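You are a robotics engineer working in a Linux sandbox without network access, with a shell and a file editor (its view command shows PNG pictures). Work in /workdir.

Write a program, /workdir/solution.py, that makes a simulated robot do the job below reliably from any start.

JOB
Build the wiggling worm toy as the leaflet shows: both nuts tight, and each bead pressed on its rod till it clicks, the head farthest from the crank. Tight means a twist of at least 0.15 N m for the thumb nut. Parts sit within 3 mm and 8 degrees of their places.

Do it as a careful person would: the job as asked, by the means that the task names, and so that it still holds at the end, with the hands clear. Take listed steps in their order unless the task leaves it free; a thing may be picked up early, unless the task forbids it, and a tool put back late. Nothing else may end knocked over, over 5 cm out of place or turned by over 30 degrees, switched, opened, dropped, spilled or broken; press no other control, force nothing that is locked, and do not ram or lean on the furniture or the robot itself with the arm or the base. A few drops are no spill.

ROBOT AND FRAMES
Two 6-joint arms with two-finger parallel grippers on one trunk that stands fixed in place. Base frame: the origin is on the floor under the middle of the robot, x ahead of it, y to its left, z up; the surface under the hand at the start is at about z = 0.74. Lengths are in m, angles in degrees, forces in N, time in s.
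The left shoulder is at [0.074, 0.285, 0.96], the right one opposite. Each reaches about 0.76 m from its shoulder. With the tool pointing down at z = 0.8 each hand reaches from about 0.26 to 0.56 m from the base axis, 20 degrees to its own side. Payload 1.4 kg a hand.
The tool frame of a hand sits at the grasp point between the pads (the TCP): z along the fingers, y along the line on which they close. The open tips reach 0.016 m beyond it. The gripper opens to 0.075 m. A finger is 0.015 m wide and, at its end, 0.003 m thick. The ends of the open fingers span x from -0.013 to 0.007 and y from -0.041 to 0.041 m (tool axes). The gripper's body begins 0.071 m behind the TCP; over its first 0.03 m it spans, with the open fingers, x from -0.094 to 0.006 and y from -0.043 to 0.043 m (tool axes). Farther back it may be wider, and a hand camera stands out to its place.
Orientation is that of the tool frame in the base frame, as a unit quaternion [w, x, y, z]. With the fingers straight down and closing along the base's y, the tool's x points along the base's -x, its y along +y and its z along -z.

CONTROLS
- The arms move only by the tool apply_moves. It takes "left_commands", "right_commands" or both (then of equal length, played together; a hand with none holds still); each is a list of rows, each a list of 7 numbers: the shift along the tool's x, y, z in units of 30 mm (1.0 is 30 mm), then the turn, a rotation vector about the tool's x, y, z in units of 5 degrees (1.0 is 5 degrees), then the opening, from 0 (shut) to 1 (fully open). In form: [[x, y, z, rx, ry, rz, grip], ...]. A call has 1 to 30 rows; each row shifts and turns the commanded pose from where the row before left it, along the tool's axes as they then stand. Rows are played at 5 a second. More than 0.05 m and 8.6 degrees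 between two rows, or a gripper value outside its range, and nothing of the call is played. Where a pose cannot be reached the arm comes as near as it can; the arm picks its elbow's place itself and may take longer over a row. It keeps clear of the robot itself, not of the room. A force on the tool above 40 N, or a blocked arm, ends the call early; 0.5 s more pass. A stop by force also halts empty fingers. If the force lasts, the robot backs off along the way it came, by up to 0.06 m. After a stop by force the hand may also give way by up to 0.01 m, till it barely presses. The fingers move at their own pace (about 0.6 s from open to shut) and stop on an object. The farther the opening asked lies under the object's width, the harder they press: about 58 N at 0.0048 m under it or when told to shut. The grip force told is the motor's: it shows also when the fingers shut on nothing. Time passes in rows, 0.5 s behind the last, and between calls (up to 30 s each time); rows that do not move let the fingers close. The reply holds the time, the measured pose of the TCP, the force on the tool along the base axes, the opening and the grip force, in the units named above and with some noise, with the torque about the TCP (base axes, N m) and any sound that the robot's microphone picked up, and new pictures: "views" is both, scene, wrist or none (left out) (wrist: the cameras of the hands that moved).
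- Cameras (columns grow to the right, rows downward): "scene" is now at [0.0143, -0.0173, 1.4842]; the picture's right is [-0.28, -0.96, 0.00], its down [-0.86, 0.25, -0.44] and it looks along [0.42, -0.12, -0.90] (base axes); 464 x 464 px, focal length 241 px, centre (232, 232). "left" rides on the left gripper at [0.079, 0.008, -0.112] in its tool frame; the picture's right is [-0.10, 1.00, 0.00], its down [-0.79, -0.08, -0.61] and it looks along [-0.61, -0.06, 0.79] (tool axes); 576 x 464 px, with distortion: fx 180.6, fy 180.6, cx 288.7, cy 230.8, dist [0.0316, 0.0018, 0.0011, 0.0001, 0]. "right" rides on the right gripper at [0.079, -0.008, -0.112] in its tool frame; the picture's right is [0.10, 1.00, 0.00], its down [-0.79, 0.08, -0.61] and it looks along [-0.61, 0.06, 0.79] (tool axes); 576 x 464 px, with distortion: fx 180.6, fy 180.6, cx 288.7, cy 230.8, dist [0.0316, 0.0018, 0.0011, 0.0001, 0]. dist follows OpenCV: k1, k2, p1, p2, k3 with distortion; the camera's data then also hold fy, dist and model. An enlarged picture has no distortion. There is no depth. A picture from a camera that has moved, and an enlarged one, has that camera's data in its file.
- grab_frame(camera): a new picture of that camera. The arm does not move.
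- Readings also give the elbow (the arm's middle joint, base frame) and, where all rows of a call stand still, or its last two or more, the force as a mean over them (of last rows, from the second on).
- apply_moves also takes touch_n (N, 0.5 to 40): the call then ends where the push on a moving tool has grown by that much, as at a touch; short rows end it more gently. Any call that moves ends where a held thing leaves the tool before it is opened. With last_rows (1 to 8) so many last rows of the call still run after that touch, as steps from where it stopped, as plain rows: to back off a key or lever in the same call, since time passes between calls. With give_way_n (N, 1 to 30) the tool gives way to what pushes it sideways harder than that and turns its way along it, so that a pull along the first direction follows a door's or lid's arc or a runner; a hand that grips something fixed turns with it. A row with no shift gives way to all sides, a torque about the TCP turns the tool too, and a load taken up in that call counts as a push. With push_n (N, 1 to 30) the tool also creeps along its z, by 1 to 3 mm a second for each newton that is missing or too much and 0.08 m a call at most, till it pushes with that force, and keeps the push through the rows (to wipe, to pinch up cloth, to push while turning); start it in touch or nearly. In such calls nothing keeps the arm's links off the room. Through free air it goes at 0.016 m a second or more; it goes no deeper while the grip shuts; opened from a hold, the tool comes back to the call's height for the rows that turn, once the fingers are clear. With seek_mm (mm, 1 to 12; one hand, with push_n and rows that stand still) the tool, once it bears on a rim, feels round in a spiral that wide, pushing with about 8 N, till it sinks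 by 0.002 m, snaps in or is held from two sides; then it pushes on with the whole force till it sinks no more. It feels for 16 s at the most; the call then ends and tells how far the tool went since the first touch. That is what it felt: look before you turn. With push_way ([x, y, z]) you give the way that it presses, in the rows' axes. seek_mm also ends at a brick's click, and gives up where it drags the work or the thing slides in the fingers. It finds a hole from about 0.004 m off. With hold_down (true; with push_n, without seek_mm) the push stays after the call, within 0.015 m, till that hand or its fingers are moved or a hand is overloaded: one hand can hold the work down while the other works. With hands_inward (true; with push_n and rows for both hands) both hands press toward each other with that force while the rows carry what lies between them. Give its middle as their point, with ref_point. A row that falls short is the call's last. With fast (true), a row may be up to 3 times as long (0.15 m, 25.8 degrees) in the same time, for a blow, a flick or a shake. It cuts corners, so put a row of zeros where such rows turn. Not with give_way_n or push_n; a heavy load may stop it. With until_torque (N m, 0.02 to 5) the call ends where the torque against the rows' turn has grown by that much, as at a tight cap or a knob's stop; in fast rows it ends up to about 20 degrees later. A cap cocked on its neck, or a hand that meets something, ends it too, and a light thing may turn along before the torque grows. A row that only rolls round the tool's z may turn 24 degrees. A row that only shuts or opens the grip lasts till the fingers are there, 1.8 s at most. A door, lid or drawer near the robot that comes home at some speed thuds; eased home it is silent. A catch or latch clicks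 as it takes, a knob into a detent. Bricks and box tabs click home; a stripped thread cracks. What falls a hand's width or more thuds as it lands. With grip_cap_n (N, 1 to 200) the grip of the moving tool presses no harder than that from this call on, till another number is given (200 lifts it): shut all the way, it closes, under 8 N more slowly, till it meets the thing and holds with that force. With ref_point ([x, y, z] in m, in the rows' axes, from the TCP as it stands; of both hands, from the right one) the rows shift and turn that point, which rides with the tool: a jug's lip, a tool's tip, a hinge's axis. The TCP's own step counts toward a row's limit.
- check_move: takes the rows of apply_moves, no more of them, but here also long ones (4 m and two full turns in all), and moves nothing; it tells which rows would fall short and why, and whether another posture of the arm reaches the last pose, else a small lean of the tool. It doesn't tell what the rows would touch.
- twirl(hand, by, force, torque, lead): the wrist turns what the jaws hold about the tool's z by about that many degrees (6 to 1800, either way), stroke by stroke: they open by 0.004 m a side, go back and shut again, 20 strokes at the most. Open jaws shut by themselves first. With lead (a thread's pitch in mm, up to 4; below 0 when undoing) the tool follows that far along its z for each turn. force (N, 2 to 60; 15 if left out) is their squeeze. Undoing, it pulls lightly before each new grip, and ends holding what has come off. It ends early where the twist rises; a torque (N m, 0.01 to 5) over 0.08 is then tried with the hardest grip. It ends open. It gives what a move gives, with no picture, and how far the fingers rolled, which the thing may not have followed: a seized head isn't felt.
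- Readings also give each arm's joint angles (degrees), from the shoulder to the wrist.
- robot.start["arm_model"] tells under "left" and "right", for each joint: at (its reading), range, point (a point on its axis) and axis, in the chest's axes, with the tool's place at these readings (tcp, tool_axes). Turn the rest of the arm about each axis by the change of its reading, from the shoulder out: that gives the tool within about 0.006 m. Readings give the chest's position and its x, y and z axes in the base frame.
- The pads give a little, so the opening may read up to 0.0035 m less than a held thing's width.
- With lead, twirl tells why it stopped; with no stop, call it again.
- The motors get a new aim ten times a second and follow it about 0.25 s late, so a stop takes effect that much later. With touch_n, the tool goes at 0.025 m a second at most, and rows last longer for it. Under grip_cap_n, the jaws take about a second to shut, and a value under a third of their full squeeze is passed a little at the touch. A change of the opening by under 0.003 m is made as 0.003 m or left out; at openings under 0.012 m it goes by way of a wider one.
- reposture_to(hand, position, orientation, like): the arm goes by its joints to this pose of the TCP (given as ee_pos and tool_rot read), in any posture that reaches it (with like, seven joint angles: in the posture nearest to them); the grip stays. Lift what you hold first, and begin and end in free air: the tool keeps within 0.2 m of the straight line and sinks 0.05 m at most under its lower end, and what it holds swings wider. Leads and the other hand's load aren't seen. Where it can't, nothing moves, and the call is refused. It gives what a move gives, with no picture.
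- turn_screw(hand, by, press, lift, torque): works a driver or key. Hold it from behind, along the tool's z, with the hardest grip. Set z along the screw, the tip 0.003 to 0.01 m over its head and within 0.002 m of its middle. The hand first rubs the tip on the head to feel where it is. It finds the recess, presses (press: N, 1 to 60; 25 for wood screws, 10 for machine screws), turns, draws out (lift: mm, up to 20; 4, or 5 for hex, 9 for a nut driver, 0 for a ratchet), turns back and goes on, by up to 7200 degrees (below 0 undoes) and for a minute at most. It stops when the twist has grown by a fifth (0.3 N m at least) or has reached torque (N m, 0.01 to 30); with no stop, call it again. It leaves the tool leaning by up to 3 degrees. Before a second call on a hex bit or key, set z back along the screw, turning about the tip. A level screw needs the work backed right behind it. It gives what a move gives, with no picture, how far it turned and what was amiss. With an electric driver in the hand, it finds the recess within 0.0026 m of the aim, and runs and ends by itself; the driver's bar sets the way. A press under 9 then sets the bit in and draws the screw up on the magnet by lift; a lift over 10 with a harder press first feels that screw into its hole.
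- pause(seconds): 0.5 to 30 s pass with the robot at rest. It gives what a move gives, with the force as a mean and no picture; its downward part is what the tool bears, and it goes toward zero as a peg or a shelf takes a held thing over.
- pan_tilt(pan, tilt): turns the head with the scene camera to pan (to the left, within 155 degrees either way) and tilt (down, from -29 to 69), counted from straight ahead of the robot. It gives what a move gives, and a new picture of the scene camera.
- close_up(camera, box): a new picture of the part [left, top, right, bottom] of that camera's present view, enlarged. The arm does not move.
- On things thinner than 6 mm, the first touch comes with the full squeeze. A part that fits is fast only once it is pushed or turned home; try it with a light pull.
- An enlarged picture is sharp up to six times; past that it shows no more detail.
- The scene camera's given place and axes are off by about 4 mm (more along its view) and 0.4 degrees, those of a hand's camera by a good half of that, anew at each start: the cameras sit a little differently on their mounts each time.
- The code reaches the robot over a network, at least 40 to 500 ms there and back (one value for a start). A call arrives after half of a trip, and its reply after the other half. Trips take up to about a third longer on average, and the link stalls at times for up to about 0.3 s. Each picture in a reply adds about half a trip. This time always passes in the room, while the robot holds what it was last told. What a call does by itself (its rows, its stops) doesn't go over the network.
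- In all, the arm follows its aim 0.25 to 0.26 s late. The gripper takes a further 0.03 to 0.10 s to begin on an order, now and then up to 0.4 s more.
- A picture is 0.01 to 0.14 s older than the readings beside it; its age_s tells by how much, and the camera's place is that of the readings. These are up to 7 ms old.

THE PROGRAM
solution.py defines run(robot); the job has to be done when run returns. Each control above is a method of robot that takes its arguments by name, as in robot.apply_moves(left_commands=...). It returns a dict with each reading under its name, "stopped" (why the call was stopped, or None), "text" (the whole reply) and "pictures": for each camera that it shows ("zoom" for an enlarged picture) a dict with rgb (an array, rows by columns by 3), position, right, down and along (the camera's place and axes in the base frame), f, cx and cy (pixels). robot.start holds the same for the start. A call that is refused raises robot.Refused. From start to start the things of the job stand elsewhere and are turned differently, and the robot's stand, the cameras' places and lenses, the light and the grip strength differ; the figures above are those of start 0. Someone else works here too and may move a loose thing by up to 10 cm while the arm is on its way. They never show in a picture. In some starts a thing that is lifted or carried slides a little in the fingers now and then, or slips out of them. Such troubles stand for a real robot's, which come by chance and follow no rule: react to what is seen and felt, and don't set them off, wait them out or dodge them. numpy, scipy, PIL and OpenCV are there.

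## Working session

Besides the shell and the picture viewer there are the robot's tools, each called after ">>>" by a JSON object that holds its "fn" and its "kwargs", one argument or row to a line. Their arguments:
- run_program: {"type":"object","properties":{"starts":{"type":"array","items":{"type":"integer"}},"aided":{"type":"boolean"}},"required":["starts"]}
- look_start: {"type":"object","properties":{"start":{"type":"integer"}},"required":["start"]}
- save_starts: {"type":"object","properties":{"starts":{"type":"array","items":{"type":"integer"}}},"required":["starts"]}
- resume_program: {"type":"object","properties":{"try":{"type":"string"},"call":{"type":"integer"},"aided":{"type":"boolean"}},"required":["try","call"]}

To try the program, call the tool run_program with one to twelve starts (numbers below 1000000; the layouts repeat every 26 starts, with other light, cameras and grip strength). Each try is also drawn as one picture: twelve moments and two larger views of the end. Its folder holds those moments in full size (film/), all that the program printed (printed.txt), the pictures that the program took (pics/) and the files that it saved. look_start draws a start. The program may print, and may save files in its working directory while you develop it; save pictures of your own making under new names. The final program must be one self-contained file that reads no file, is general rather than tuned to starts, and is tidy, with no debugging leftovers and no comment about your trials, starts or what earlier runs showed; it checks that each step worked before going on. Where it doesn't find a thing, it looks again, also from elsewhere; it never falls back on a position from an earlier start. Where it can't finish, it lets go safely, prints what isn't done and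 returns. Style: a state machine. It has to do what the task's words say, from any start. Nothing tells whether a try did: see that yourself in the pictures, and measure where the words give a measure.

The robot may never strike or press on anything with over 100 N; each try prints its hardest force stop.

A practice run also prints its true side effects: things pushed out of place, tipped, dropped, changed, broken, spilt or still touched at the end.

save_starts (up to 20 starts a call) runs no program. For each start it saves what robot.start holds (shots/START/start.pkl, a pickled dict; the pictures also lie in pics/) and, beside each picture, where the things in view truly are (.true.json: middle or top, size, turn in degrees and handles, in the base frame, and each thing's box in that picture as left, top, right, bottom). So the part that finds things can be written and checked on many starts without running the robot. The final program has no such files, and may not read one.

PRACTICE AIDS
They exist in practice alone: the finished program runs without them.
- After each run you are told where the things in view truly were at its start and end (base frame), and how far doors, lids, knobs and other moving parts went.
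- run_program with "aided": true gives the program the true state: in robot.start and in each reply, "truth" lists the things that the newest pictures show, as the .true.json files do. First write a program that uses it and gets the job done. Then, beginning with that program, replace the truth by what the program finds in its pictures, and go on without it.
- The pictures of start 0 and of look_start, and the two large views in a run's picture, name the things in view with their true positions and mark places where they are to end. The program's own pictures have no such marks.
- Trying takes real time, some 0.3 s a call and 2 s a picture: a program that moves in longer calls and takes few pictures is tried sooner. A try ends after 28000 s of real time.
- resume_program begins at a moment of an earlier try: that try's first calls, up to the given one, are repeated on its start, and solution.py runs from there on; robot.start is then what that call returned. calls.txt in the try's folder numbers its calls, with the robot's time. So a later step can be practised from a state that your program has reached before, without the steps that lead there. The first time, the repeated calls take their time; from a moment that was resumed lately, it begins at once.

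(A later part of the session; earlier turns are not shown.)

```bash
cd /workdir; sed -n 1,330p src/job.py
```

```text
# ---------------------------------------------------------------- the job
NAMES = {"card": "grass card", "bar": "guide bar", "nut": "thumb nut {}", "rod": "push rod {}",
         "grey": "grey bead on rod {}", "blue": "blue bead on rod {}", "head": "head on rod {}"}
# The points of a part that have to meet their holes, slots or pins.
KEYS = {"card": [mm(0, 118, 0), mm(0, -118, 0)], "bar": [vec(0, y, -BAR_HALF[2]) for y in STUD_Y],
        "nut": [-NUT_HALF * EZ], "rod": [-ROD_HALF * EZ], **{kind: [-BEAD_FLAT * EZ] for kind in BEADS}}
ZOOM = {"card": 0.12, "bar": 0.12, "nut": 0.06, "rod": 0.12, **{kind: 0.06 for kind in BEADS}}
PROUD = {"card": 0.0, "bar": 0.0, "nut": 0.006, "rod": 0.0, **{kind: 0.001 for kind in BEADS}}  # before it is fastened
SOCKETS = {"card": HOLDER[1][2] - CARD_START[2], "rod": RACK[1][2]}  # how deep they stand in the holder and the rack
OFFSETS = 0.001 * np.array([0 * EX, 0 * EX, -EX, 0 * EX, EX, EY, -EY])
NOOKS = np.array([mm(x, y, 0) for x in (-140, 75) for y in (-440, -260, -80, 100, 290)] + [mm(200, -330, 0)])
MOST_TRIES, MOST_TROUBLES = 24, 30
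BEARING = 9.0  # N with which a hand keeps the toy from turning along with a nut
SWAY = 0.0023  # how far a bead may stand aside of its rod's hole

State = enum.Enum("State", "SURVEY CALIBRATE CHOOSE SEARCH EXAMINE APPROACH TAKE INSERT SET_DOWN RELEASE "
                           "SCREW TIGHTEN PRESS INSPECT ALIGN FACE STRAIGHTEN RECOVER GIVE_UP DONE")


class Fitting:
    """The way of a held part down into a seat. seat() gives its pose there and how far above that it first touches."""

    def __init__(self, arm, seat, goal):
        self.arm, self.seat, self.kind, self.tilts = arm, seat, arm.held.kind, [3, -6, 9, -12, 6]
        home, self.entry = seat()
        self.spin = Pose(home.R.T @ goal.R)
        self.keys = self.spin.inv() @ np.array(KEYS[self.kind])

    def goal(self):
        return self.seat()[0] @ self.spin

    def above(self, height, shift=0 * EZ, yaw=0.0):
        """Pose of the hand that holds the part so high above its first touch."""
        return self.goal().turned(turn(EZ, yaw)).shifted((self.entry + height) * EZ + shift) @ self.arm.in_hand.inv()

    def misses(self):
        return self.arm.load @ self.keys - self.goal() @ self.keys

    def depth(self):
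        return max(self.entry - self.misses()[:, 2].max() - 0.001, 0)

    def is_in(self, within):
        log("   miss", *self.misses() * 1e3, "entry", self.entry * 1e3)  # DEV
        return self.misses()[:, 2].max() < PROUD[self.kind] + within

    def feel_in(self, offset):
        """Sets the part down lightly, rubs it toward its hole whenever it doesn't sink, and follows it down."""
        arm, points = self.arm, self.arm.in_hand @ self.keys
        lead, yaw = offset + 0.0005 * unit((arm.chain.base - arm.tool.p) * (1, 1, 0)), 0.0
        arm.settle(self.above(0.003, lead), 0.002, points, 1)
        arm.look()
        arm.settle(self.above(0.003, lead), 0.0009, points, 3)
        log("   hover", *self.misses() * 1e3)  # DEV
        arm.move(self.above(-0.004, lead), 0.015, free=False)
        rubs, reached = 2 if self.kind in BEADS else 6, 0.0
        while not self.is_in(0.0012):
            misses, depth = self.misses(), self.depth()
            height = max(-0.004 - min(4 * depth, depth + 0.014), PROUD[self.kind] - self.entry - 0.003)
            if depth > reached + 0.001:
                lead, offset, yaw, reached = 0 * EZ, 0 * EZ, 0.0, depth
                arm.move(self.above(height), 0.025, free=False)
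                continue
            if rubs == 0:
                break
            lead = np.clip(lead - 0.8 * (misses.mean(0) - offset), -0.004, 0.004) * (1, 1, 0)
            if len(misses) > 1:
                yaw = np.clip(yaw - 0.8 * heading(arm.load @ self.goal().inv()), -1.5, 1.5)
            ways = [lead + 0.002 * R[:, 0] for R in ROUND[::4]] + [lead]
            arm.follow([arm.angles(self.above(height, way, yaw)) for way in ways], free=False)
            rubs -= 1
            if rubs % 2:
                arm.look()
        return self.is_in(0.005)

    def lay(self):
        """Sets the part down on level ground. Tells whether it has got there."""
        self.arm.settle(self.above(0.004), 0.0015, tries=2)
        self.arm.look()
        self.arm.move(self.above(-0.002), 0.015, free=False)
        log("   down", *self.misses() * 1e3)  # DEV
        return self.misses()[:, 2].mean() < 0.005

    def withdraw(self):
        """Draws the part straight up. A rod that was wedged is held aslant, and is tried at another slant next."""
        arm, depth = self.arm, self.depth()
        arm.move(arm.tool.shifted((depth + STAND_OFF[self.kind]) * EZ), 0.04)
        if self.kind == "rod" and 0.002 < depth < 0.018 and self.tilts:
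            arm.in_hand = arm.in_hand.turned(turn(EY, self.tilts.pop(0)), arm.in_hand @ self.keys[0])


class Job:
    """The state machine. Each state has a method of its name, which gives the next state."""

    def __init__(self, robot):
        self.arms = [Arm(robot, side) for side in ("left", "right")]
        self.head, self.bench = Head(robot, self.arms), None
        self.todo, self.tries, self.flaws = list(STEPS), collections.Counter(), []
        self.arm, self.part, self.plan, self.stroke = self.arms[0], None, None, None
        self.troubles = (Slipped, Hindered, robot.Refused, np.linalg.LinAlgError)

    def run(self, state=State.SURVEY):
        while state is not State.DONE:
            state = dev_hook(self, state)  # DEV
            try:
                state = getattr(self, state.name.lower())()
            except self.troubles as trouble:
                print(f"{state.name.lower()}: {trouble}")
                log("TROUBLE", repr(trouble))  # DEV
                state = State.DONE if state is State.GIVE_UP else State.RECOVER

    # ---- helpers
    def room(self, *without, margin=0.0):
        return self.bench.room(self.arm.held, *without, margin=margin) if self.bench else Room()

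    def try_again(self, what, most):
        self.tries[what] += 1
        return self.tries[what] <= most

    def step_done(self):
        self.todo.pop(0)
        return State.CHOOSE

    def park(self, *arms):
        for arm in arms:
            if arm.tool.gap(arm.rest)[0] > 0.03:
                arm.travel(self.room(), arm.rest)

    def use(self, arm):
        self.park(*(other for other in self.arms if other is not arm))
        self.arm = arm

    def view_from(self, point, tools, costs):
        """Brings an open hand to the best of some poses to see a point from. Tells whether it can get to one."""
        costs = costs + 8 * self.bench.hidden_share(point, tools @ self.arm.mount.p)
        for _ in range(3):
            arm, tool = best_pose(self.arms, self.room(margin=0.007), tools, costs, 0.056, 0.02)
            if arm is None:
                break
            self.use(arm)
            if arm.route(self.room(), tool) is not None:
                arm.travel(self.room(), tool, 0.056)
                return True
            costs = np.where(np.linalg.norm(tools.R - tool.R, axis=(1, 2)) < 0.6, np.inf, costs)
        return False

    def view_place(self, kind, place):
        point = self.bench.home(kind, place)[0].p * (1, 1, 0) + (MAT_Z + 0.14) * EZ
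        return self.view_from(point, *all_round(point + mm(-30, 0, 40), 25))

    def toy_view(self):
        view = self.head.zoom(self.bench.toy @ mm(0, 0, 70), 0.35)
        self.head.follow_mat(view)
        return view

    def watch_toy(self):
        """Views from the working hand and from the head, by which the hand and the toy are followed."""
        views = [self.toy_view(), self.arm.look()][::-1]
        if self.arm.held:
            self.arm.held.pose = self.arm.load
        if not self.bench.track_toy(views):
            raise Hindered("the toy isn't seen where it was")
        return views

    def measure_load(self, views):
        """Measures how the held part sits in the fingers. Tells whether the views show it well enough."""
        arm, part = self.arm, self.arm.held
        long = part.kind in ("card", "bar")
        views = views + [arm.zoom(arm.tool @ PAD if long else arm.load.p, ZOOM[part.kind])]
        part.pose = arm.load
        tilt = (1, 3, 1) if long else (1, 1, 0) if part.kind == "rod" else (1, 3, 4)
        in_pads = dict(axes=hanging(arm.tool.R[:, 1]), pivot=arm.tool @ PAD if long else None)
        fit = self.bench.fit(views, part.kind, arm.load, FINE, mm(1.3, 0.7, 1.2), tilt, **in_pads)
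        guesses = [arm.load]
        if fit.share < 0.7:
            guesses += self.bench.seek(views, part.kind, arm.load, mm(11, 1, 20 if long else 14), (0, 15, 0), **in_pads)
        slid = max((self.bench.fit(views, part.kind, guess, reaches, mm(6, 1, 6), (1, 8, 2), **in_pads)
                    for guess, reaches in zip(guesses, (WIDE, FINE, FINE))), key=lambda f: f.share)
        log("   in hand", fit.x[:3] * 1e3, np.degrees(fit.x[3:6]) if len(fit.x) > 4 else "", (arm.load.inv() @ slid.pose).p * 1e3, fit.share, fit.count, slid.share)  # DEV
        fit = slid if slid.share > max(fit.share + 0.08, 0.5) and slid.count > fit.count + 7 else fit
        dbg("hand_" + part.kind, views, fit, pose=fit.pose, tool=arm.tool, toy=self.bench.toy, before=arm.load)  # DEV
        if fit.share < (0.5 if long else 0.35):
            return False
        part.pose, arm.in_hand = fit.pose, arm.tool.inv() @ fit.pose
        return True

    def let_go(self):
        """Opens the fingers a little and lifts them off the part."""
        arm = self.arm
        if arm.held:
            arm.held.pose, arm.held = arm.load, None
        arm.grip(min(arm.width + 0.008, JAWS))
        arm.move(backed(arm.tool, LIFT), 0.05)

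    def still_lies(self, views):
        """Whether the chosen part lies where it was seen. If it is gone, it is looked for round about.
        Where the hand can't see it from above, it gets one try by feel before that."""
        bench, part, before = self.bench, self.part, self.part.pose
        if not bench.confirm(views, part):
            views = [views[0], self.head.zoom(before.p, 0.34)]
            if not bench.confirm(views[1:], part):
                hidden = not any(bench.shows(view, part) for view in views)
                if hidden and not part.bad_grips:
                    return True
                bench.parts.remove(part)
                bench.update(views[:1], [part.kind], before.p, 0.13)
                bench.empty_spots += [before.p] * (part.kind in ROUND_KINDS and not hidden)
                return False
        return before.gap(part.pose)[0] < 0.008 and angle(before.R[:, 2], part.pose.R[:, 2]) < 8

    def sits(self, part):
        """Looks at a fitted part, and tells whether it is at its place."""
        bench, views = self.bench, self.watch_toy()
        if part.kind not in ("card", "bar"):
            views.append(self.arm.zoom(part.pose.p + 0.02 * (part.kind == "rod") * EZ, ZOOM[part.kind]))
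        return bench.confirm(views, part) and bench.is_home(part, PROUD[part.kind])

    def arrived(self, kind, place):
        """Looks whether a part has got to its place, and notes it there if so."""
        bench = self.bench
        part = Part(kind, bench.home(kind, place)[0].shifted(PROUD[kind] * EZ), place)
        if not self.sits(part):
            return False
        if kind == "bar":
            part.pose = bench.home(kind, place)[0]
        bench.parts.append(part)
        self.part = part
        return True

    # ---- finding the work
    def survey(self):
        """Finds the toy's frame, the mat's grid and the parts from the head."""
        head = self.head
        self.park(*self.arms)
        for pan, tilt in ((0, 57), (-15, 62), (15, 62), (0, 45), (-35, 50), (35, 50)):
            head.turn(pan, tilt)
            along = head.pose.R[:, 2]
            whole = head.zoom(head.pose.p + along * (MAT_Z - head.pose.p[2]) / along[2], 0.9)
            toy = rough_toy(whole)
            if toy is None:
                continue
            views = [head.zoom(toy @ vec(x, y, 0), 0.36) for x in (-0.11, 0.1) for y in (-0.3, -0.06, 0.18)]
            mat = head.locate(views, find_mat(views, toy.p))
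            toy = mat and rough_toy(head.place(whole))
            fit = toy and Bench(toy).fit(views, "frame", toy, np.r_[mm(10, 8), ROUGH], mm(10, 10, 0), (0, 0, 3))
            if fit and fit.share > 0.3:
                break
        else:
            raise Hindered("the toy's frame is nowhere to be seen")
        self.bench = Bench(fit.pose)
        for arm in self.arms:
            arm.mat = mat
        self.bench.update(views, NAMES)
        for part in self.bench.parts:
            part.maybe_tipped &= bool(self.bench.floor_under(part.pose.p, 0.003) < MAT_Z)
        log("site", fit.pose.p * 1e3, heading(fit.pose), fit.share, self.bench.missing())  # DEV
        dbg("survey", views, toy=fit.pose, pts=[p.pose.p for p in self.bench.parts])  # DEV
        return State.CALIBRATE

    def calibrate(self):
        """Lets each hand see the mat from a few poses, to learn how its readings are off."""
        for arm in self.arms:
            sign = arm.chain.sign
            for farthest, y, z, yaw, pitch in ((-75, -170, 200, 0, 15), (-75, -30, 150, 20, 35), (60, -70, 150, 80, 25),
                                               (-75, -100, 150, 60, 25), (-75, -60, 190, 40, 10), (-30, -120, 170, 25, 25)):
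                if not arm.is_calibrated:
                    tools = self.bench.site @ stacked(Pose(tool_axes(sign * yaw, pitch), mm(x, sign * y, z))
                                                      for x in range(farthest, -76, -15))
                    self.use(arm)
                    arm.travel(self.room(), tools[np.argmin(np.maximum(arm.strain(tools), 1.0))])
                    if arm.fingers_seen < 0.6:
                        arm.find_fingers()
                    arm.look()
            if not arm.is_calibrated:
                raise Hindered(f"the {arm.side} hand doesn't see the mat or its fingers")
        return State.SEARCH if self.bench.missing() else State.CHOOSE

    def choose(self):
        """Picks the next step, the part for it and the grip."""
        if not self.todo:
            return State.INSPECT
        arms, bench, (kind, place) = self.arms, self.bench, self.todo[0]
        if not self.try_again((kind, place), MOST_TRIES):
            return State.GIVE_UP
        if self.part and self.part not in bench.parts and self.part.kind in bench.missing():
            return State.SEARCH
        self.part, loose = bench.fitted(kind, place), bench.loose(kind)
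        if self.part:
            return State.SCREW if kind == "nut" else State.PRESS if kind in BEADS else self.step_done()
        plans = {part: best_plan(arms, bench, part, place) for part in loose if bench.is_ready(part)}
        if kind in ROUND_KINDS and not any(plans.values()):
            plans = {part: best_rest(arms, bench, part, place) for part in loose if not part.maybe_tipped}
        if any(plans.values()):
            self.part, self.plan = min((pair for pair in plans.items() if pair[1]), key=lambda pair: pair[1].cost)
            return State.APPROACH
        self.part = next((part for part in loose if part.maybe_tipped), None)
        return State.EXAMINE if self.part else State.SEARCH

    def search(self):
        """Looks for missing parts: at the next step's place, from the head, then with the hands, first where
        one was last seen. If none is missing but none can be taken, it looks for the loose ones anew."""
        bench, (kind, place) = self.bench, self.todo[0]
        if not self.try_again(("search", kind, place), 6):
            return State.GIVE_UP
        near, self.part = self.part.pose.p if self.part else bench.site @ NOOKS[1], None
        if not bench.missing():
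            bench.parts = [part for part in bench.parts if part.place is not None or part.kind not in ROUND_KINDS + (kind,)]
        elif kind in bench.missing() and self.tries["insert", kind, place] and not bench.fitted(kind, place):
            if self.view_place(kind, place) and self.arrived(kind, place):
                return State.CHOOSE
        self.park(*self.arms)
        bench.track_toy([self.toy_view()])
        views = [self.head.zoom(bench.site @ vec(x, y, 0), 0.34) for x in (-0.11, 0.12) for y in (-0.42, -0.2, 0.02, 0.24)]
        bench.update(views, bench.missing())
        dbg("search", views, toy=bench.toy, pts=[p.pose.p for p in bench.parts])  # DEV
        spots = [vec(*near[:2], MAT_Z), *bench.site @ NOOKS]
        while spots and bench.missing():
            near = spots.pop(int(np.argmin([norm(spot - near) for spot in spots])))
            if self.view_from(near, *all_round(near + 0.16 * EZ, 10)):
                view = self.arm.look()
                bench.update([view], bench.missing())
                dbg("sweep", view, toy=bench.toy, pts=[p.pose.p for p in bench.parts])  # DEV
        if bench.missing():
            bench.empty_spots.clear()
        log("   missing", bench.missing())  # DEV
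        return State.CHOOSE

    def examine(self):
        """Looks at a bead from several sides till its hole shows, or its low middle tells that it stands on its flat."""
```

```bash
cd /workdir; sed -n 330,701p src/job.py
```

```text
        """Looks at a bead from several sides till its hole shows, or its low middle tells that it stands on its flat."""
        bench, bead = self.bench, self.part
        tools, costs = all_round(bead.pose.p + 0.01 * EZ, 36, mm(-22, 0, 44))
        eyes = tools @ self.arm.mount.p - bead.pose.p
        eyes /= np.linalg.norm(eyes, axis=1, keepdims=True)
        expected = [-bead.pose.R[:, 2]] * 200 if bead.pose.R[2, 2] < 0.7 else []
        unseen, close, spots, pose, height = np.vstack([spread_ways(450)[160:]] + expected), [], [], None, BEAD_FLAT
        for _ in range(4):
            news = np.sum(eyes @ unseen.T > 0.35, 1)
            if not self.view_from(bead.pose.p, tools, np.where(news > 5, 0.3 * costs - 5 * news / (news.max() + 1), np.inf)):
                break
            views = [self.arm.look(), self.arm.zoom(bead.pose.p, ZOOM[bead.kind])]
            fit = bench.fit(views[1:], bead.kind, bead.pose, WIDE, 0.004)
            if fit.share < 0.42 and not self.still_lies(views):
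                return State.CHOOSE
            dbg("examine", views[1], fit, pose=fit.pose, toy=bench.toy)  # DEV
            pose, unseen = pose_by_hole(views[1], fit.pose.p), unseen[~shown(views[1], bead.pose.p, unseen, 0.35)]
            spots.append(darkest_spot(views[1], fit.pose.p))
            if views[0].located:
                close.append(views[1])
            if len(close) > 1:
                middle = bench.fit(close, bead.kind, bead.pose, WIDE, 0.004).pose.p
                height = middle[2] - bench.floor_under(middle)
            if pose or height < BEAD_FLAT:
                break
        if pose is None and height > BEAD_FLAT + 0.0003 and bench.is_level(bead.pose.p):
            pose = Pose(swing(-EZ, max(spots + [(0.18, unseen.sum(0) - EZ)], key=lambda spot: spot[0])[1]))
        bead.pose, bead.maybe_tipped = Pose(pose and pose.R, bead.pose.p), False
        log("   tilt", angle(bead.pose.R[:, 2], EZ), "unseen", len(unseen), "height", height * 1e3, truth_near(bead.pose.p))  # DEV
        return State.CHOOSE

    # ---- fitting a part
    def gape(self):
        """The opening that just clears the chosen part. The card may stand aslant between the fingers."""
        ends = self.plan.tool.inv() @ self.part.pose @ np.outer([HOLDER[1][2], CARD_HEIGHT], EZ)
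        return self.plan.width + 2 * np.abs(ends[:, 1]).max() * (self.part.kind == "card")

    def approach(self):
        """Brings the open hand over the part and checks that it still lies there, with nothing new beside it."""
        plan, part, bench = self.plan, self.part, self.bench
        self.use(plan.arm)
        log("   plan", plan.arm.side, plan.cost, "at", bench.toy.inv() @ part.pose.p * 1e3, plan.arm.angles(plan.tool).round(), "pitch", np.degrees(np.arcsin(-plan.tool.R[2, :2])), "" if plan.is_home else (bench.site.inv() @ plan.goal.p * 1e3, round(angle(plan.goal.R[:, 2], EZ))))  # DEV
        above, wide = backed(plan.tool, LIFT), min(self.gape() + 0.026, JAWS)
        roomy = self.arm.clearance(self.room(), stacked([above]), wide)[0] > 0.005
        self.arm.travel(self.room(), above, wide if roomy else self.gape() + 0.012)
        views, before, known = [self.arm.look(), self.arm.zoom(plan.tool @ PAD, ZOOM[part.kind])], part.pose, len(bench.parts)
        if not self.still_lies(views):
            return State.CHOOSE
        tipped = part.kind in BEADS and pose_by_hole(views[1], part.pose.p)
        bench.update(views[:1], ROUND_KINDS, plan.tool.p, 0.07)
        if len(bench.parts) > known or (tipped and angle(tipped.R[:, 2], before.R[:, 2]) > 8):
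            part.pose = tipped or part.pose
            return State.CHOOSE
        moved = Pose(None, part.pose.p - before.p) if part.kind == "card" else part.pose @ before.inv()
        self.plan = plan._replace(tool=moved @ plan.tool)
        return State.TAKE

    def take(self):
        """Grips the part and lifts it."""
        arm, plan, part, is_card = self.arm, self.plan, self.part, self.part.kind == "card"
        arm.opening = self.gape() + 0.012
        arm.settle(backed(plan.tool, 0.02), 0.002, tries=2)
        arm.move(backed(plan.tool, 0.004), 0.04)
        view = arm.look()
        if part.kind in ("card", "bar") and not self.still_lies([view]):
            arm.move(backed(plan.tool, LIFT))
            return State.CHOOSE
        if arm.settle(plan.tool, 0.001, tries=3) > (0.006 if is_card else 0.003):
            arm.move(backed(plan.tool, LIFT))
            raise Hindered("something is in the fingers' way")
        arm.grip(0)
        for rise in mm(4, 2, 2, 0):
            if is_card and arm.width > 1.1 * plan.width:
                log("   binds", arm.width * 1e3, (arm.tool.p - plan.tool.p) * 1e3)  # DEV
                arm.send([arm.aim.shifted(rise * EZ)] * 10)  # helps a card that binds to ride up
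        log("   gripped", arm.width * 1e3, (arm.tool.p - plan.tool.p) * 1e3, arm.reply[arm.side + "_gripper_force"])  # DEV
        if not 0.9 * plan.width - 0.0017 < arm.width < 1.1 * plan.width + 0.0003:
            raise Hindered("the fingers don't hold the part as they should")
        in_hand = arm.tool.inv() @ plan.tool @ plan.in_hand
        arm.held, arm.in_hand = part, Pose(plan.in_hand.R, in_hand.p * (1, 0, 1))
        arm.move(backed(arm.tool if is_card else plan.tool, LIFT), 0.025 if is_card else 0.04)
        self.measure_load([arm.look()] + [self.toy_view() for _ in range(is_card)])
        return State.INSERT if plan.is_home else State.SET_DOWN

    def insert(self):
        """Carries the part to its place and feels it in."""
        arm, bench, (kind, place) = self.arm, self.bench, self.todo[0]
        self.tries["insert", kind, place] += 1
        as_held = Grips(stacked([arm.tool]), stacked([arm.in_hand]), self.plan.width, vec(0))
        plan = best_way_home(arm, self.room(), bench, self.part, place, as_held) or self.plan
        fitting = Fitting(arm, lambda: bench.home(kind, place, last_bit(kind, arm.in_hand)), plan.goal)
        rod = bench.fitted("rod", place) if kind in BEADS else None
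        afar = [self.head.zoom(rod.pose.p, 0.2)] if rod else []
        arm.travel(self.room(), fitting.above(STAND_OFF[kind]))
        arm.sounds = ""
        for offset in OFFSETS:
            views = self.watch_toy()
            self.measure_load(views)
            if rod:
                bench.confirm((afar or views[1:]) + [views[0], arm.zoom(rod.pose @ (0.03 * EZ), 0.09)], rod)
            afar = []
            if fitting.feel_in(offset) and self.measure_load(self.watch_toy()):
                if fitting.is_in(0.003) and np.abs(fitting.misses()[:, :2]).max() < (0.008 if rod else 0.005):
                    return State.RELEASE
            fitting.withdraw()
        raise Hindered("the part doesn't go in")

    def release(self):
        """Lets go of the part and sees whether it sits at its place."""
        self.let_go()
        self.bench.parts.remove(self.part)
        if not self.arrived(*self.todo[0]):
            raise Hindered("the part isn't seen at its place")
        return self.step_done() if self.part.kind in BEADS and self.arm.heard_snap else State.CHOOSE

    def set_down(self):
        """Lays the part where the plan has it. The card and a rod go back into what they stood in."""
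        arm, part, there = self.arm, self.part, self.plan.goal
        fitting = Fitting(arm, lambda: (there, SOCKETS.get(part.kind, 0.0)), there)
        arm.travel(self.room(), backed(there @ arm.in_hand.inv(), LIFT))
        for offset in 2 * OFFSETS[1:]:
            self.measure_load([arm.look()])
            if fitting.feel_in(offset) if part.kind in SOCKETS else fitting.lay():
                self.let_go()
                part.maybe_tipped, part.bad_grips = part.kind in BEADS, part.bad_grips[-2:]
                part.pose.p[2], self.tries["set down"] = there.p[2], 0
                return State.CHOOSE
            fitting.withdraw()
        raise Hindered("the part can't be set down")

    # ---- fastening it
    def reach_round(self, part, point, width, span):
        """Brings open fingers round a fitted part, at the upper end of a stroke that turns it."""
        self.stroke = best_stroke(self.arms, self.room(part), point, width, span)
        if self.stroke is None:
            raise Hindered("no hand can turn the part")
        log("   stroke", self.stroke.arm.side, self.stroke[1:])  # DEV
        self.use(self.stroke.arm)
        self.arm.travel(self.room(), backed(self.stroke.pose(point, self.stroke.high), LIFT), width)

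    def slack(self):
        """How far the nut stands above the bar."""
        return self.part.pose.p[2] - self.bench.home("nut", self.part.place)[0].p[2]

    def nut_grip(self):
        return self.bench.home("nut", self.part.place)[0].p + (self.slack() + 0.003) * EZ

    def screw(self):
        """Runs a nut down its stud with a light grip."""
        nut, width = self.part, THICKNESS["nut"] + 0.011
        self.reach_round(nut, self.nut_grip(), width, 120)
        arm, stroke = self.arm, self.stroke
        self.sits(nut)
        arm.move(stroke.pose(self.nut_grip(), stroke.high), 0.04)
        fresh = abs(self.slack() - PROUD["nut"]) < 0.001
        left = 360 * PROUD["nut"] / LEAD - 45 if fresh else 360 * (self.slack() - 0.0007) / LEAD
        for k in range(80):
            end = max(stroke.low, stroke.high - left)
            if stroke.high - end < 20:
                return State.TIGHTEN
            arm.grip(0, 6)
            free = stroke.sweep(self.nut_grip(), stroke.high, end, free=False, until_torque=0.15)
            arm.grip(width)
            nut.pose = nut.pose.shifted((end - stroke.high) / 360 * LEAD * EZ)
            if k % 3 == 0 or left < 400 or not free:
                self.sits(nut)
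            left = np.clip(left - (stroke.high - end), *(360 * (self.slack() + vec(-0.001, 0.0007)) / LEAD))
            log("   stroke left", left, "slack", self.slack() * 1e3, free)  # DEV
            stroke.sweep(self.nut_grip(), end, stroke.high)
            left = left if free or self.slack() > 0.001 else 0
        raise Hindered("the nut doesn't run down")

    def tighten(self):
        """Turns the nut on with a hard grip, bearing down on it, till the twist is well over what is asked."""
        arm, bench, stroke, twists = self.arm, self.bench, self.stroke, [0.0, 0.0]
        for _ in range(10):
            arm.look()
            arm.settle(stroke.pose(self.nut_grip(), stroke.high))
            arm.grip(0)
            self.watch_toy()
            yaw, first = stroke.high, heading(bench.toy)
            arm.push([stroke.pose(self.nut_grip(), yaw)] * 4, BEARING)
            while yaw > stroke.low:
                yaw -= 7 if len(twists) > 4 and max(twists[-3:]) < 0.12 else 3
                arm.push([stroke.pose(self.nut_grip(), yaw)], BEARING, wait=5)
                twists.append((arm.moment + np.cross(arm.tool.p - self.nut_grip(), arm.force))[2])
                most = np.mean(sorted(twists)[-2:])
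                dragged = not bench.track_toy([self.toy_view()]) or wrap(first - heading(bench.toy)) > 1.0
                log("   twist", yaw, twists[-1], "dragged", wrap(first - heading(bench.toy)), "width", arm.width * 1e3, "hand", heading(arm.tool), arm.force, arm.reply[arm.side + "_gripper_force"], "true", truth_now(arm, self.nut_grip()))  # DEV
                if most > 0.31 or dragged:
                    arm.push([arm.tool] * 4, 0)
                    self.let_go()
                    if self.sits(self.part) and most > 0.26 and self.slack() < 0.0015:
                        return self.step_done()
                    raise Hindered("the nut isn't tight yet")
            arm.push([arm.tool] * 4, 0)
            arm.grip(THICKNESS["nut"] + 0.011)
            self.sits(self.part)
            stroke.sweep(self.nut_grip(), yaw, stroke.high)
        raise Hindered("the nut doesn't get tight")

    def bear_on(self, bead, forces, enough):
        """Bears down on a bead with one force after the other till a test says that it is enough.
        Tells whether the bead is at its place afterwards."""
        arm, tool = best_pose(self.arms, self.room(bead), *presses(bead.pose.p), STRADDLE, 0.02)
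        if arm is None:
            raise Hindered("no hand can press the bead")
        self.use(arm)
        log("   press", arm.side, arm.angles(tool).round(), "pitch", np.degrees(np.arcsin(-tool.R[2, :2])))  # DEV
        arm.sounds, before = "", bead.pose.p
        arm.travel(self.room(), tool.shifted(0.015 * EZ), STRADDLE)
        self.sits(bead)
        tool = tool.shifted(bead.pose.p - before)
        arm.settle(tool.shifted(0.003 * EZ), 0.001, [CRADLE], 3)
        arm.move(tool.shifted(-0.001 * EZ), 0.015, free=False)
        lead = 0 * EZ
        for force in forces:
            arm.push([tool.shifted((arm.tool.p - tool.p) * EZ + lead)] * 2, force, CRADLE, 1)
            off = arm.tool @ CRADLE - tool @ CRADLE
            lead = np.clip(lead - 0.5 * off, -0.003, 0.003) * (1, 1, 0)
            if enough() or norm(off[:2]) > 0.009 or off[2] < -0.018:
                break
        log("   pressed", force, tool.R.T @ off * 1e3, arm.force, arm.width * 1e3, arm.sounds)  # DEV
        arm.push([tool.shifted((arm.tool.p - tool.p) * EZ)] * 4, 0, CRADLE, 1)
        arm.move(tool.shifted(0.02 * EZ), 0.04)
        self.bench.track_cams(self.watch_toy())
        return self.sits(bead)

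    def press(self):
        """Presses a bead on its rod, harder and harder, till it clicks."""
        if not self.bear_on(self.part, (4, *range(8, 35, 2)), lambda: self.arm.heard_snap) and not self.arm.heard_snap:
            self.bench.parts.remove(self.part)
            raise Hindered("the bead isn't on its rod")
        if not self.arm.heard_snap:
            if self.try_again(("press", self.part.place), 2):
                raise Hindered("the bead doesn't click")
            self.flaws.append(f"no click was heard from the bead on rod {self.part.place + 1}")
        return self.step_done()

    # ---- ending
    def inspect(self):
        """With the hands clear, sees whether all parts sit, the camshaft stands as it did and the head looks ahead."""
        bench = self.bench
        self.park(*self.arms)
        views = [self.head.zoom(bench.toy @ mm(0, y, 90), 0.24) for y in (-70, 70)]
        bench.track_toy(views)
        bench.track_cams(views)
        doubtful = [step for step in STEPS if not (bench.confirm(views, bench.fitted(*step)) and bench.is_home(bench.fitted(*step)))]
        face = pose_by_eyes(views[1], bench.fitted("head", 0).pose.p)
        self.gaze = heading(bench.toy.inv() @ face) if face else 180
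        log("   inspect", doubtful, "phase", bench.phase, "face", self.gaze, "sway", vec(*(norm((bench.toy.inv() @ p.pose.p)[:2] - (0, ROD_Y[p.place])) * 1e3 for p in bench.parts if p.kind in BEADS and p.place is not None)), "toy", (bench.site.inv() @ bench.toy).p * 1e3, heading(bench.site.inv() @ bench.toy))  # DEV
        dbg("inspect", views, toy=bench.toy, pts=[p.pose.p for p in bench.parts])  # DEV
        if abs(bench.phase) > 12 and self.try_again("align", 8):
            return State.ALIGN
        if abs(self.gaze) > 4.5 and self.try_again("face", 3):
            return State.FACE
        if abs(self.gaze) > 8:
            self.flaws.append("the head isn't seen to look ahead")
        for kind, place in doubtful:
            if not (self.view_place(kind, place) and self.sits(bench.fitted(kind, place))):
                self.flaws.append(f"the {NAMES[kind].format(place + 1)} isn't seen at its place")
        self.park(*self.arms)
        print("Not sure to be done: " + "; ".join(self.flaws) if self.flaws else "The toy is built.")
        return State.DONE

    def align(self):
        """Turns the camshaft back, where pressing has turned it, by bearing on a bead whose cam stands aside."""
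        bench, side = self.bench, np.sign(self.bench.phase)
        sixths = max(int((abs(bench.phase) - 12) // 60), 0)

        def enough():
            bench.track_cams([self.arm.look(), self.toy_view()])
            return wrap(side * bench.phase - 60 * sixths) < 7

        self.bear_on(next(part for part in bench.parts if part.kind in BEADS and part.place == 3 + side * (1 - sixths)),
                     (4, *range(8, 30)), enough)
        return State.INSPECT

    def face(self):
        """Turns the head with its rod, stroke by stroke, till the eyes look ahead."""
        bench, head, width = self.bench, self.bench.fitted("head", 0), 2 * BEAD_R + 0.008
        self.reach_round(head, head.pose.p, width, 60)
        arm, stroke, span = self.arm, self.stroke, self.stroke.high - self.stroke.low
        for k in range(24):
            views = self.watch_toy() + [arm.zoom(head.pose.p, ZOOM["head"])]
            bench.confirm(views, head)
            face, expected = pose_by_eyes(views[2], head.pose.p), self.gaze
            self.gaze = heading(bench.toy.inv() @ face) if face else expected
            log("   face", bool(face), self.gaze)  # DEV
            if abs(self.gaze) < 2.5:
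                break
            sprung_back = np.clip(wrap(self.gaze - expected), -6, 6) if k else 0
            start, end = (stroke.low + stroke.high + np.clip(self.gaze + sprung_back, -span, span) * vec(1, -1)) / 2
            self.gaze += end - start
            arm.move(backed(stroke.pose(head.pose.p, start), LIFT))
            arm.settle(stroke.pose(head.pose.p, start), 0.0012, tries=3)
            arm.grip(0, 15)
            stroke.sweep(head.pose.p, start, end, free=False)
            arm.grip(width)
            arm.move(backed(stroke.pose(head.pose.p, end), LIFT))
        return State.INSPECT

    def straighten(self):
        """Stands a leaning rod upright. Its bead is led a little past the axis, which levers its foot to the middle."""
        bench, bead, width = self.bench, self.part, 2 * BEAD_R + 0.012

        def measured():
            return bench.sway(self.watch_toy()[1:] + [arm.zoom(bead.pose.p, ZOOM[bead.kind])], bead)

        self.reach_round(bead, bead.pose.p, width, 0)
        arm, yaw = self.arm, (self.stroke.low + self.stroke.high) / 2
        for _ in range(4):
            sway = now = measured()
            if norm(sway) < SWAY:
                break
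            arm.settle(self.stroke.pose(bead.pose.p, yaw), 0.0012, tries=3)
            arm.grip(0, 2)
            log("   held", arm.width * 1e3, arm.reply[arm.side + "_gripper_force"], (arm.tool @ PAD - bead.pose.p) * 1e3)  # DEV
            for past in mm(0, 1.4, 1.4, 1.4, 1.4):
                now = measured()
                if now @ unit(sway) < -0.0009:
                    break
                arm.move(arm.tool.shifted(-past * unit(sway) - now), 0.01)
            arm.grip(width)
            log("   opened")  # DEV
        arm.move(backed(arm.tool, LIFT))
        return State.INSPECT

    def recover(self):
        """After a slip or a hindrance: frees the hand and takes up the work again."""
        arm = self.arm
        if not self.bench or not all(hand.is_calibrated for hand in self.arms):
            return State.SURVEY if self.try_again("survey", 2) else State.GIVE_UP
        if self.plan and self.part:
            self.part.bad_grips.append(self.plan.tool.R)
        if arm.has_lost_load:
            log("   slipped at", self.bench.toy.inv() @ arm.load.p * 1e3)  # DEV
            arm.held.pose = arm.load
            self.bench.parts.remove(arm.held)
            arm.held = None
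            dbg("slipped", [arm.look(), self.toy_view()], toy=self.bench.toy, pose=self.part.pose)  # DEV
        if arm.held and self.plan.is_home and self.try_again(("go on", self.part), 3 if arm.held.kind == "card" else 1):
            return State.INSERT
        if arm.held:
            spot = arm.held.kind in ROUND_KINDS and nearest_rest(arm, self.bench, self.plan.goal.R)
            self.plan = self.plan._replace(goal=spot or self.plan.tool @ self.plan.in_hand, is_home=False)
            return State.SET_DOWN if self.try_again("set down", 4) else State.GIVE_UP
        if not self.try_again("troubles", MOST_TROUBLES):
            return State.GIVE_UP
        if arm.opening == 0:
            self.let_go()
        self.park(*self.arms)
        self.bench.track_toy([self.toy_view()])
        return State.CHOOSE

    def give_up(self):
        """Tells what isn't done, lowers a held part on to what is under it and draws the hands back."""
        print("Not done:", ", ".join(NAMES[kind].format(place + 1) for kind, place in self.todo) or "the last check")
        arm = self.arm
        if arm.held and not arm.has_lost_load:
            way = stacked(arm.tool.shifted(-drop * EZ) for drop in np.arange(0, 0.4, 0.002))
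            arm.move(way[np.argmax(arm.gaps(self.room(), way) < 0.001)], 0.04, free=False)
            self.let_go()
        arm.held = None
        self.park(*self.arms)
        return State.DONE


def run(robot):
    if dev_run(robot):  # DEV
        return  # DEV
    Job(robot).run()
```

```bash
cd /workdir; sed -n 330,372p src/arm.py; grep -n "def sway" -A22 src/find.py; grep -n "class Stroke" -B2 -A52 src/plan.py; grep -n "def tool_axes" -A8 src/*.py; grep -n "def presses" -B4 -A16 src/plan.py
```

```text
            dense = np.vstack([np.linspace(a, b, 2 + int(norm(b - a) / 10)) for a, b in zip(stops, stops[1:])])
            poses = list(self.chain.pose(dense))
            rows = np.cumsum([0] + [max(vec(*a.gap(b)) / (0.024, 5.2)) + 1e-6 for a, b in zip(poses, poses[1:])])

            def along(parts):
                return np.array([np.interp(parts * rows[-1], rows, column) for column in dense.T]).T

            way = self.true_pose(along(np.linspace(0, 1, int(5 * rows[-1]) + 3)))
            far = np.linalg.norm(way.p[:, None] - ends.p, axis=2)
            need = np.min(at_ends + 0.1 * far + np.clip(-at_ends, 0, 0.5 * far), 1, initial=margin)
            if np.all(self.gaps(room, way) > need):
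                return along(eased(int(rows[-1]) + 3))
        return None

    def rise_clear(self, room):
        """Draws the hand straight up out of anything that it or its load is close to."""
        rises = stacked(backed(self.tool, height) for height in np.arange(0, 0.08, 0.004))
        gaps = np.where(np.isfinite(self.strain(rises)), self.gaps(room, rises), -1)
        k = np.argmax(gaps > 0.002)
        if k and gaps[:k].min() > gaps[0] - 0.01:
            log("   RISE", k * 4, gaps[0] * 1e3)  # DEV
            self.move(backed(rises[k], 0.004), 0.04)

    def travel(self, room, T, opening=None):
        """Goes to a pose by a clear way. The fingers close to a given opening before that, or open to it after."""
        self.rise_clear(room)
        if opening and opening < self.opening:
            self.grip(opening)
        way = self.route(room, T)
        if way is None:  # DEV
            log("   NO ROUTE", self.side, self.tool.p, T.p, self.gaps(room, stacked([self.tool, T])) * 1e3)  # DEV
        if way is None or not self.follow(way, wait=2) or self.tool.gap(T)[0] > 0.015:
            raise Hindered(f"the {self.side} arm can't get where it has to")
        if opening and opening > self.opening:
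            self.grip(opening)

    def grip(self, width, force=200):
        self.opening = width
        self.send([self.aim] * 2, grip_cap_n=force)


class Head:
    """The scene camera. Its pose is corrected by the mat's grid."""
240:    def sway(self, views, bead):
241-        """Measures how far a bead that is home stands aside of the axis of its rod's hole."""
242-        upright = self.home("rod", bead.place)[0].p + (ROD_HALF - BEAD_SEAT) * EZ
243-        guess = bead.pose.shifted((upright - bead.pose.p) * EZ)
244-        fit = max((self.fit(views, bead.kind, guess, reaches, mm(3, 3, 0)) for reaches in (FINE, WIDE)), key=lambda f: f.share)
245-        bead.pose = fit.pose if fit.share > 0.42 else guess
246-        log("   sway", bead.place, (bead.pose.p - upright)[:2] * 1e3, fit.share, fit.count, true_sway(self, bead.place))  # DEV
247-        return bead.pose.p - upright
248-
249-    def round_spots(self, view, kind, near=None, radius=0.0):
250-        """Places where something round of the kind's size and colour seems to lie, best first."""
251-        size, height = (NUT_R, NUT_HALF) if kind == "nut" else (BEAD_R, BEAD_FLAT)
252-        x, y = np.meshgrid(np.arange(-0.23, 0.32, 0.003), np.arange(-0.56, 0.45, 0.003))
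253-        X = self.site @ np.c_[x.ravel(), y.ravel(), np.zeros(x.size)]
254-        if near is not None:
255-            X = X[np.linalg.norm((X - near)[:, :2], axis=1) < radius]
256-        X[:, 2] = self.floor_under(X, -0.006) + height
257-        mask = COLOURS[kind](view).astype(np.float32)
258-        X = X[view.inside(view.project(X), 5) & (view.scale(X) * size > 7)]
259-        X = X[view.sample(view.project(X), cv2.blur(mask, (15, 15))) > 0.4]
260-        X = X[self.in_sight(view, X + 0.004 * EZ)]
261-        X = X[self.room(*self.parts).clearance(np.c_[X + 0.009 * EZ, np.full(len(X), 0.009)][:, None]) > 0]
262-        u = np.cross(X - view.pose.p, view.pose.R[:, 1])
121-
122-
123:class Stroke(collections.namedtuple("Stroke", "arm pitch low high")):
124-    """The yaws between which an arm can turn something about the vertical."""
125-
126-    def pose(self, point, yaw):
127-        return pinch(point, yaw, self.pitch)
128-
129-    def sweep(self, point, start, end, **options):
130-        yaws = np.linspace(start, end, int(abs(end - start) / 8.1) + 2)[1:]
131-        return self.arm.follow(self.arm.angles(self.pose(point, yaws)), **options)
132-
133-
134-def best_stroke(arms, room, point, width, span):
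135-    """How to turn something at a point about the vertical, by a span (degrees) at a time if there is room."""
136-    yaws, best = np.arange(-270, 271, 10), (np.inf, None)
137-    for arm, pitch in itertools.product(arms, range(4, 65, 6)):
138-        efforts = arm.effort(room, pinch(point, yaws, pitch), width, LIFT)
139-        for n in range(2, int(span / 10) + 3):
140-            worst = np.lib.stride_tricks.sliding_window_view(efforts, n + 1).max(1)
141-            cost, i = worst.min() + ((pitch - 22) / 35) ** 2 + max(span - 10 * n, 0) / 15, np.argmin(worst)
142-            if cost < best[0]:
143-                best = cost, Stroke(arm, pitch, yaws[i], yaws[i + n])
144-    return best[1]
145-
146-
147-def best_pose(arms, room, tools, costs, width, rise):
148-    """The arm and the pose, out of many with their costs, that is easiest to get to; or two Nones."""
149-    best = (np.inf, None, None)
150-    for arm in arms:
151-        swings = np.linalg.norm(tools.R - arm.tool.R, axis=(1, 2))
152-        way = 3 * np.linalg.norm(tools.p - arm.tool.p, axis=1) + 0.4 * swings
153-        cost, n = easiest(arm, room, tools, costs + way, width, rise, best[0])
154-        best = best if n is None else (cost, arm, tools[n])
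155-    return best[1:]
156-
157-
158-def all_round(point, best_pitch, pad=PAD):
159-    """Poses of a hand from all sides of a point, and costs for their being steeper or flatter than is best."""
160-    yaws, pitches = combinations(range(0, 360, 15), range(-14, 65, 6))
161-    return pinch(point, yaws, pitches, pad), ((pitches - best_pitch) / 25) ** 2
162-
163-
164-def presses(point):
165-    """Poses of a hand whose fingertips' ends lie level on a bead at a point, like two rails, and their costs."""
166-    yaws, pitches, leans = combinations(range(0, 360, 15), (-3, 0, 3, 6), range(-32, 33, 4))
167-    return Pose(tool_axes(yaws, pitches, leans), point) @ Pose(None, -CRADLE), (pitches / 4) ** 2 + (leans / 18) ** 2
168-
169-
170-def free_spots(bench, part):
171-    """Free spots of the mat for a round part's middle."""
172-    spots = bench.site @ stacked(Pose(None, mm(x, y, 0)) for x in range(-155, 86, 60) for y in range(-290, 161, 50))
173-    berth = np.vstack([np.c_[ring(0.012 * EZ, EZ, r, 12)[:, :3], [0.01] * 12] for r in (0.012, 0.032)])
174-    free = bench.room(part).clearance(moved_balls(spots, berth)) > 0.001
175-    return spots.p[free] + (NUT_HALF if part.kind == "nut" else BEAD_FLAT) * EZ
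src/kin.py:99:def tool_axes(yaw, pitch, lean=0.0):
src/kin.py-100-    """Fingers down, pitched about the closing line, leaned across it, then turned about the vertical."""
src/kin.py-101-    return turn(EZ, yaw) @ turn(EX, lean) @ turn(EY, -pitch) @ DOWN
src/kin.py-102-
src/kin.py-103-
src/kin.py-104-def combinations(*choices):
src/kin.py-105-    return np.reshape(np.meshgrid(*choices), (len(choices), -1))
src/kin.py-106-
src/kin.py-107-
160-    yaws, pitches = combinations(range(0, 360, 15), range(-14, 65, 6))
161-    return pinch(point, yaws, pitches, pad), ((pitches - best_pitch) / 25) ** 2
162-
163-
164:def presses(point):
165-    """Poses of a hand whose fingertips' ends lie level on a bead at a point, like two rails, and their costs."""
166-    yaws, pitches, leans = combinations(range(0, 360, 15), (-3, 0, 3, 6), range(-32, 33, 4))
167-    return Pose(tool_axes(yaws, pitches, leans), point) @ Pose(None, -CRADLE), (pitches / 4) ** 2 + (leans / 18) ** 2
168-
169-
170-def free_spots(bench, part):
171-    """Free spots of the mat for a round part's middle."""
172-    spots = bench.site @ stacked(Pose(None, mm(x, y, 0)) for x in range(-155, 86, 60) for y in range(-290, 161, 50))
173-    berth = np.vstack([np.c_[ring(0.012 * EZ, EZ, r, 12)[:, :3], [0.01] * 12] for r in (0.012, 0.032)])
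174-    free = bench.room(part).clearance(moved_balls(spots, berth)) > 0.001
175-    return spots.p[free] + (NUT_HALF if part.kind == "nut" else BEAD_FLAT) * EZ
176-
177-
178-def nearest_rest(arm, bench, R):
179-    """The easiest pose in which to lay a held round part on a free spot, tilted as R is; or None."""
180-    goals = stacked(Pose(spin @ R, point) for point in free_spots(bench, arm.held) for spin in ROUND)
```

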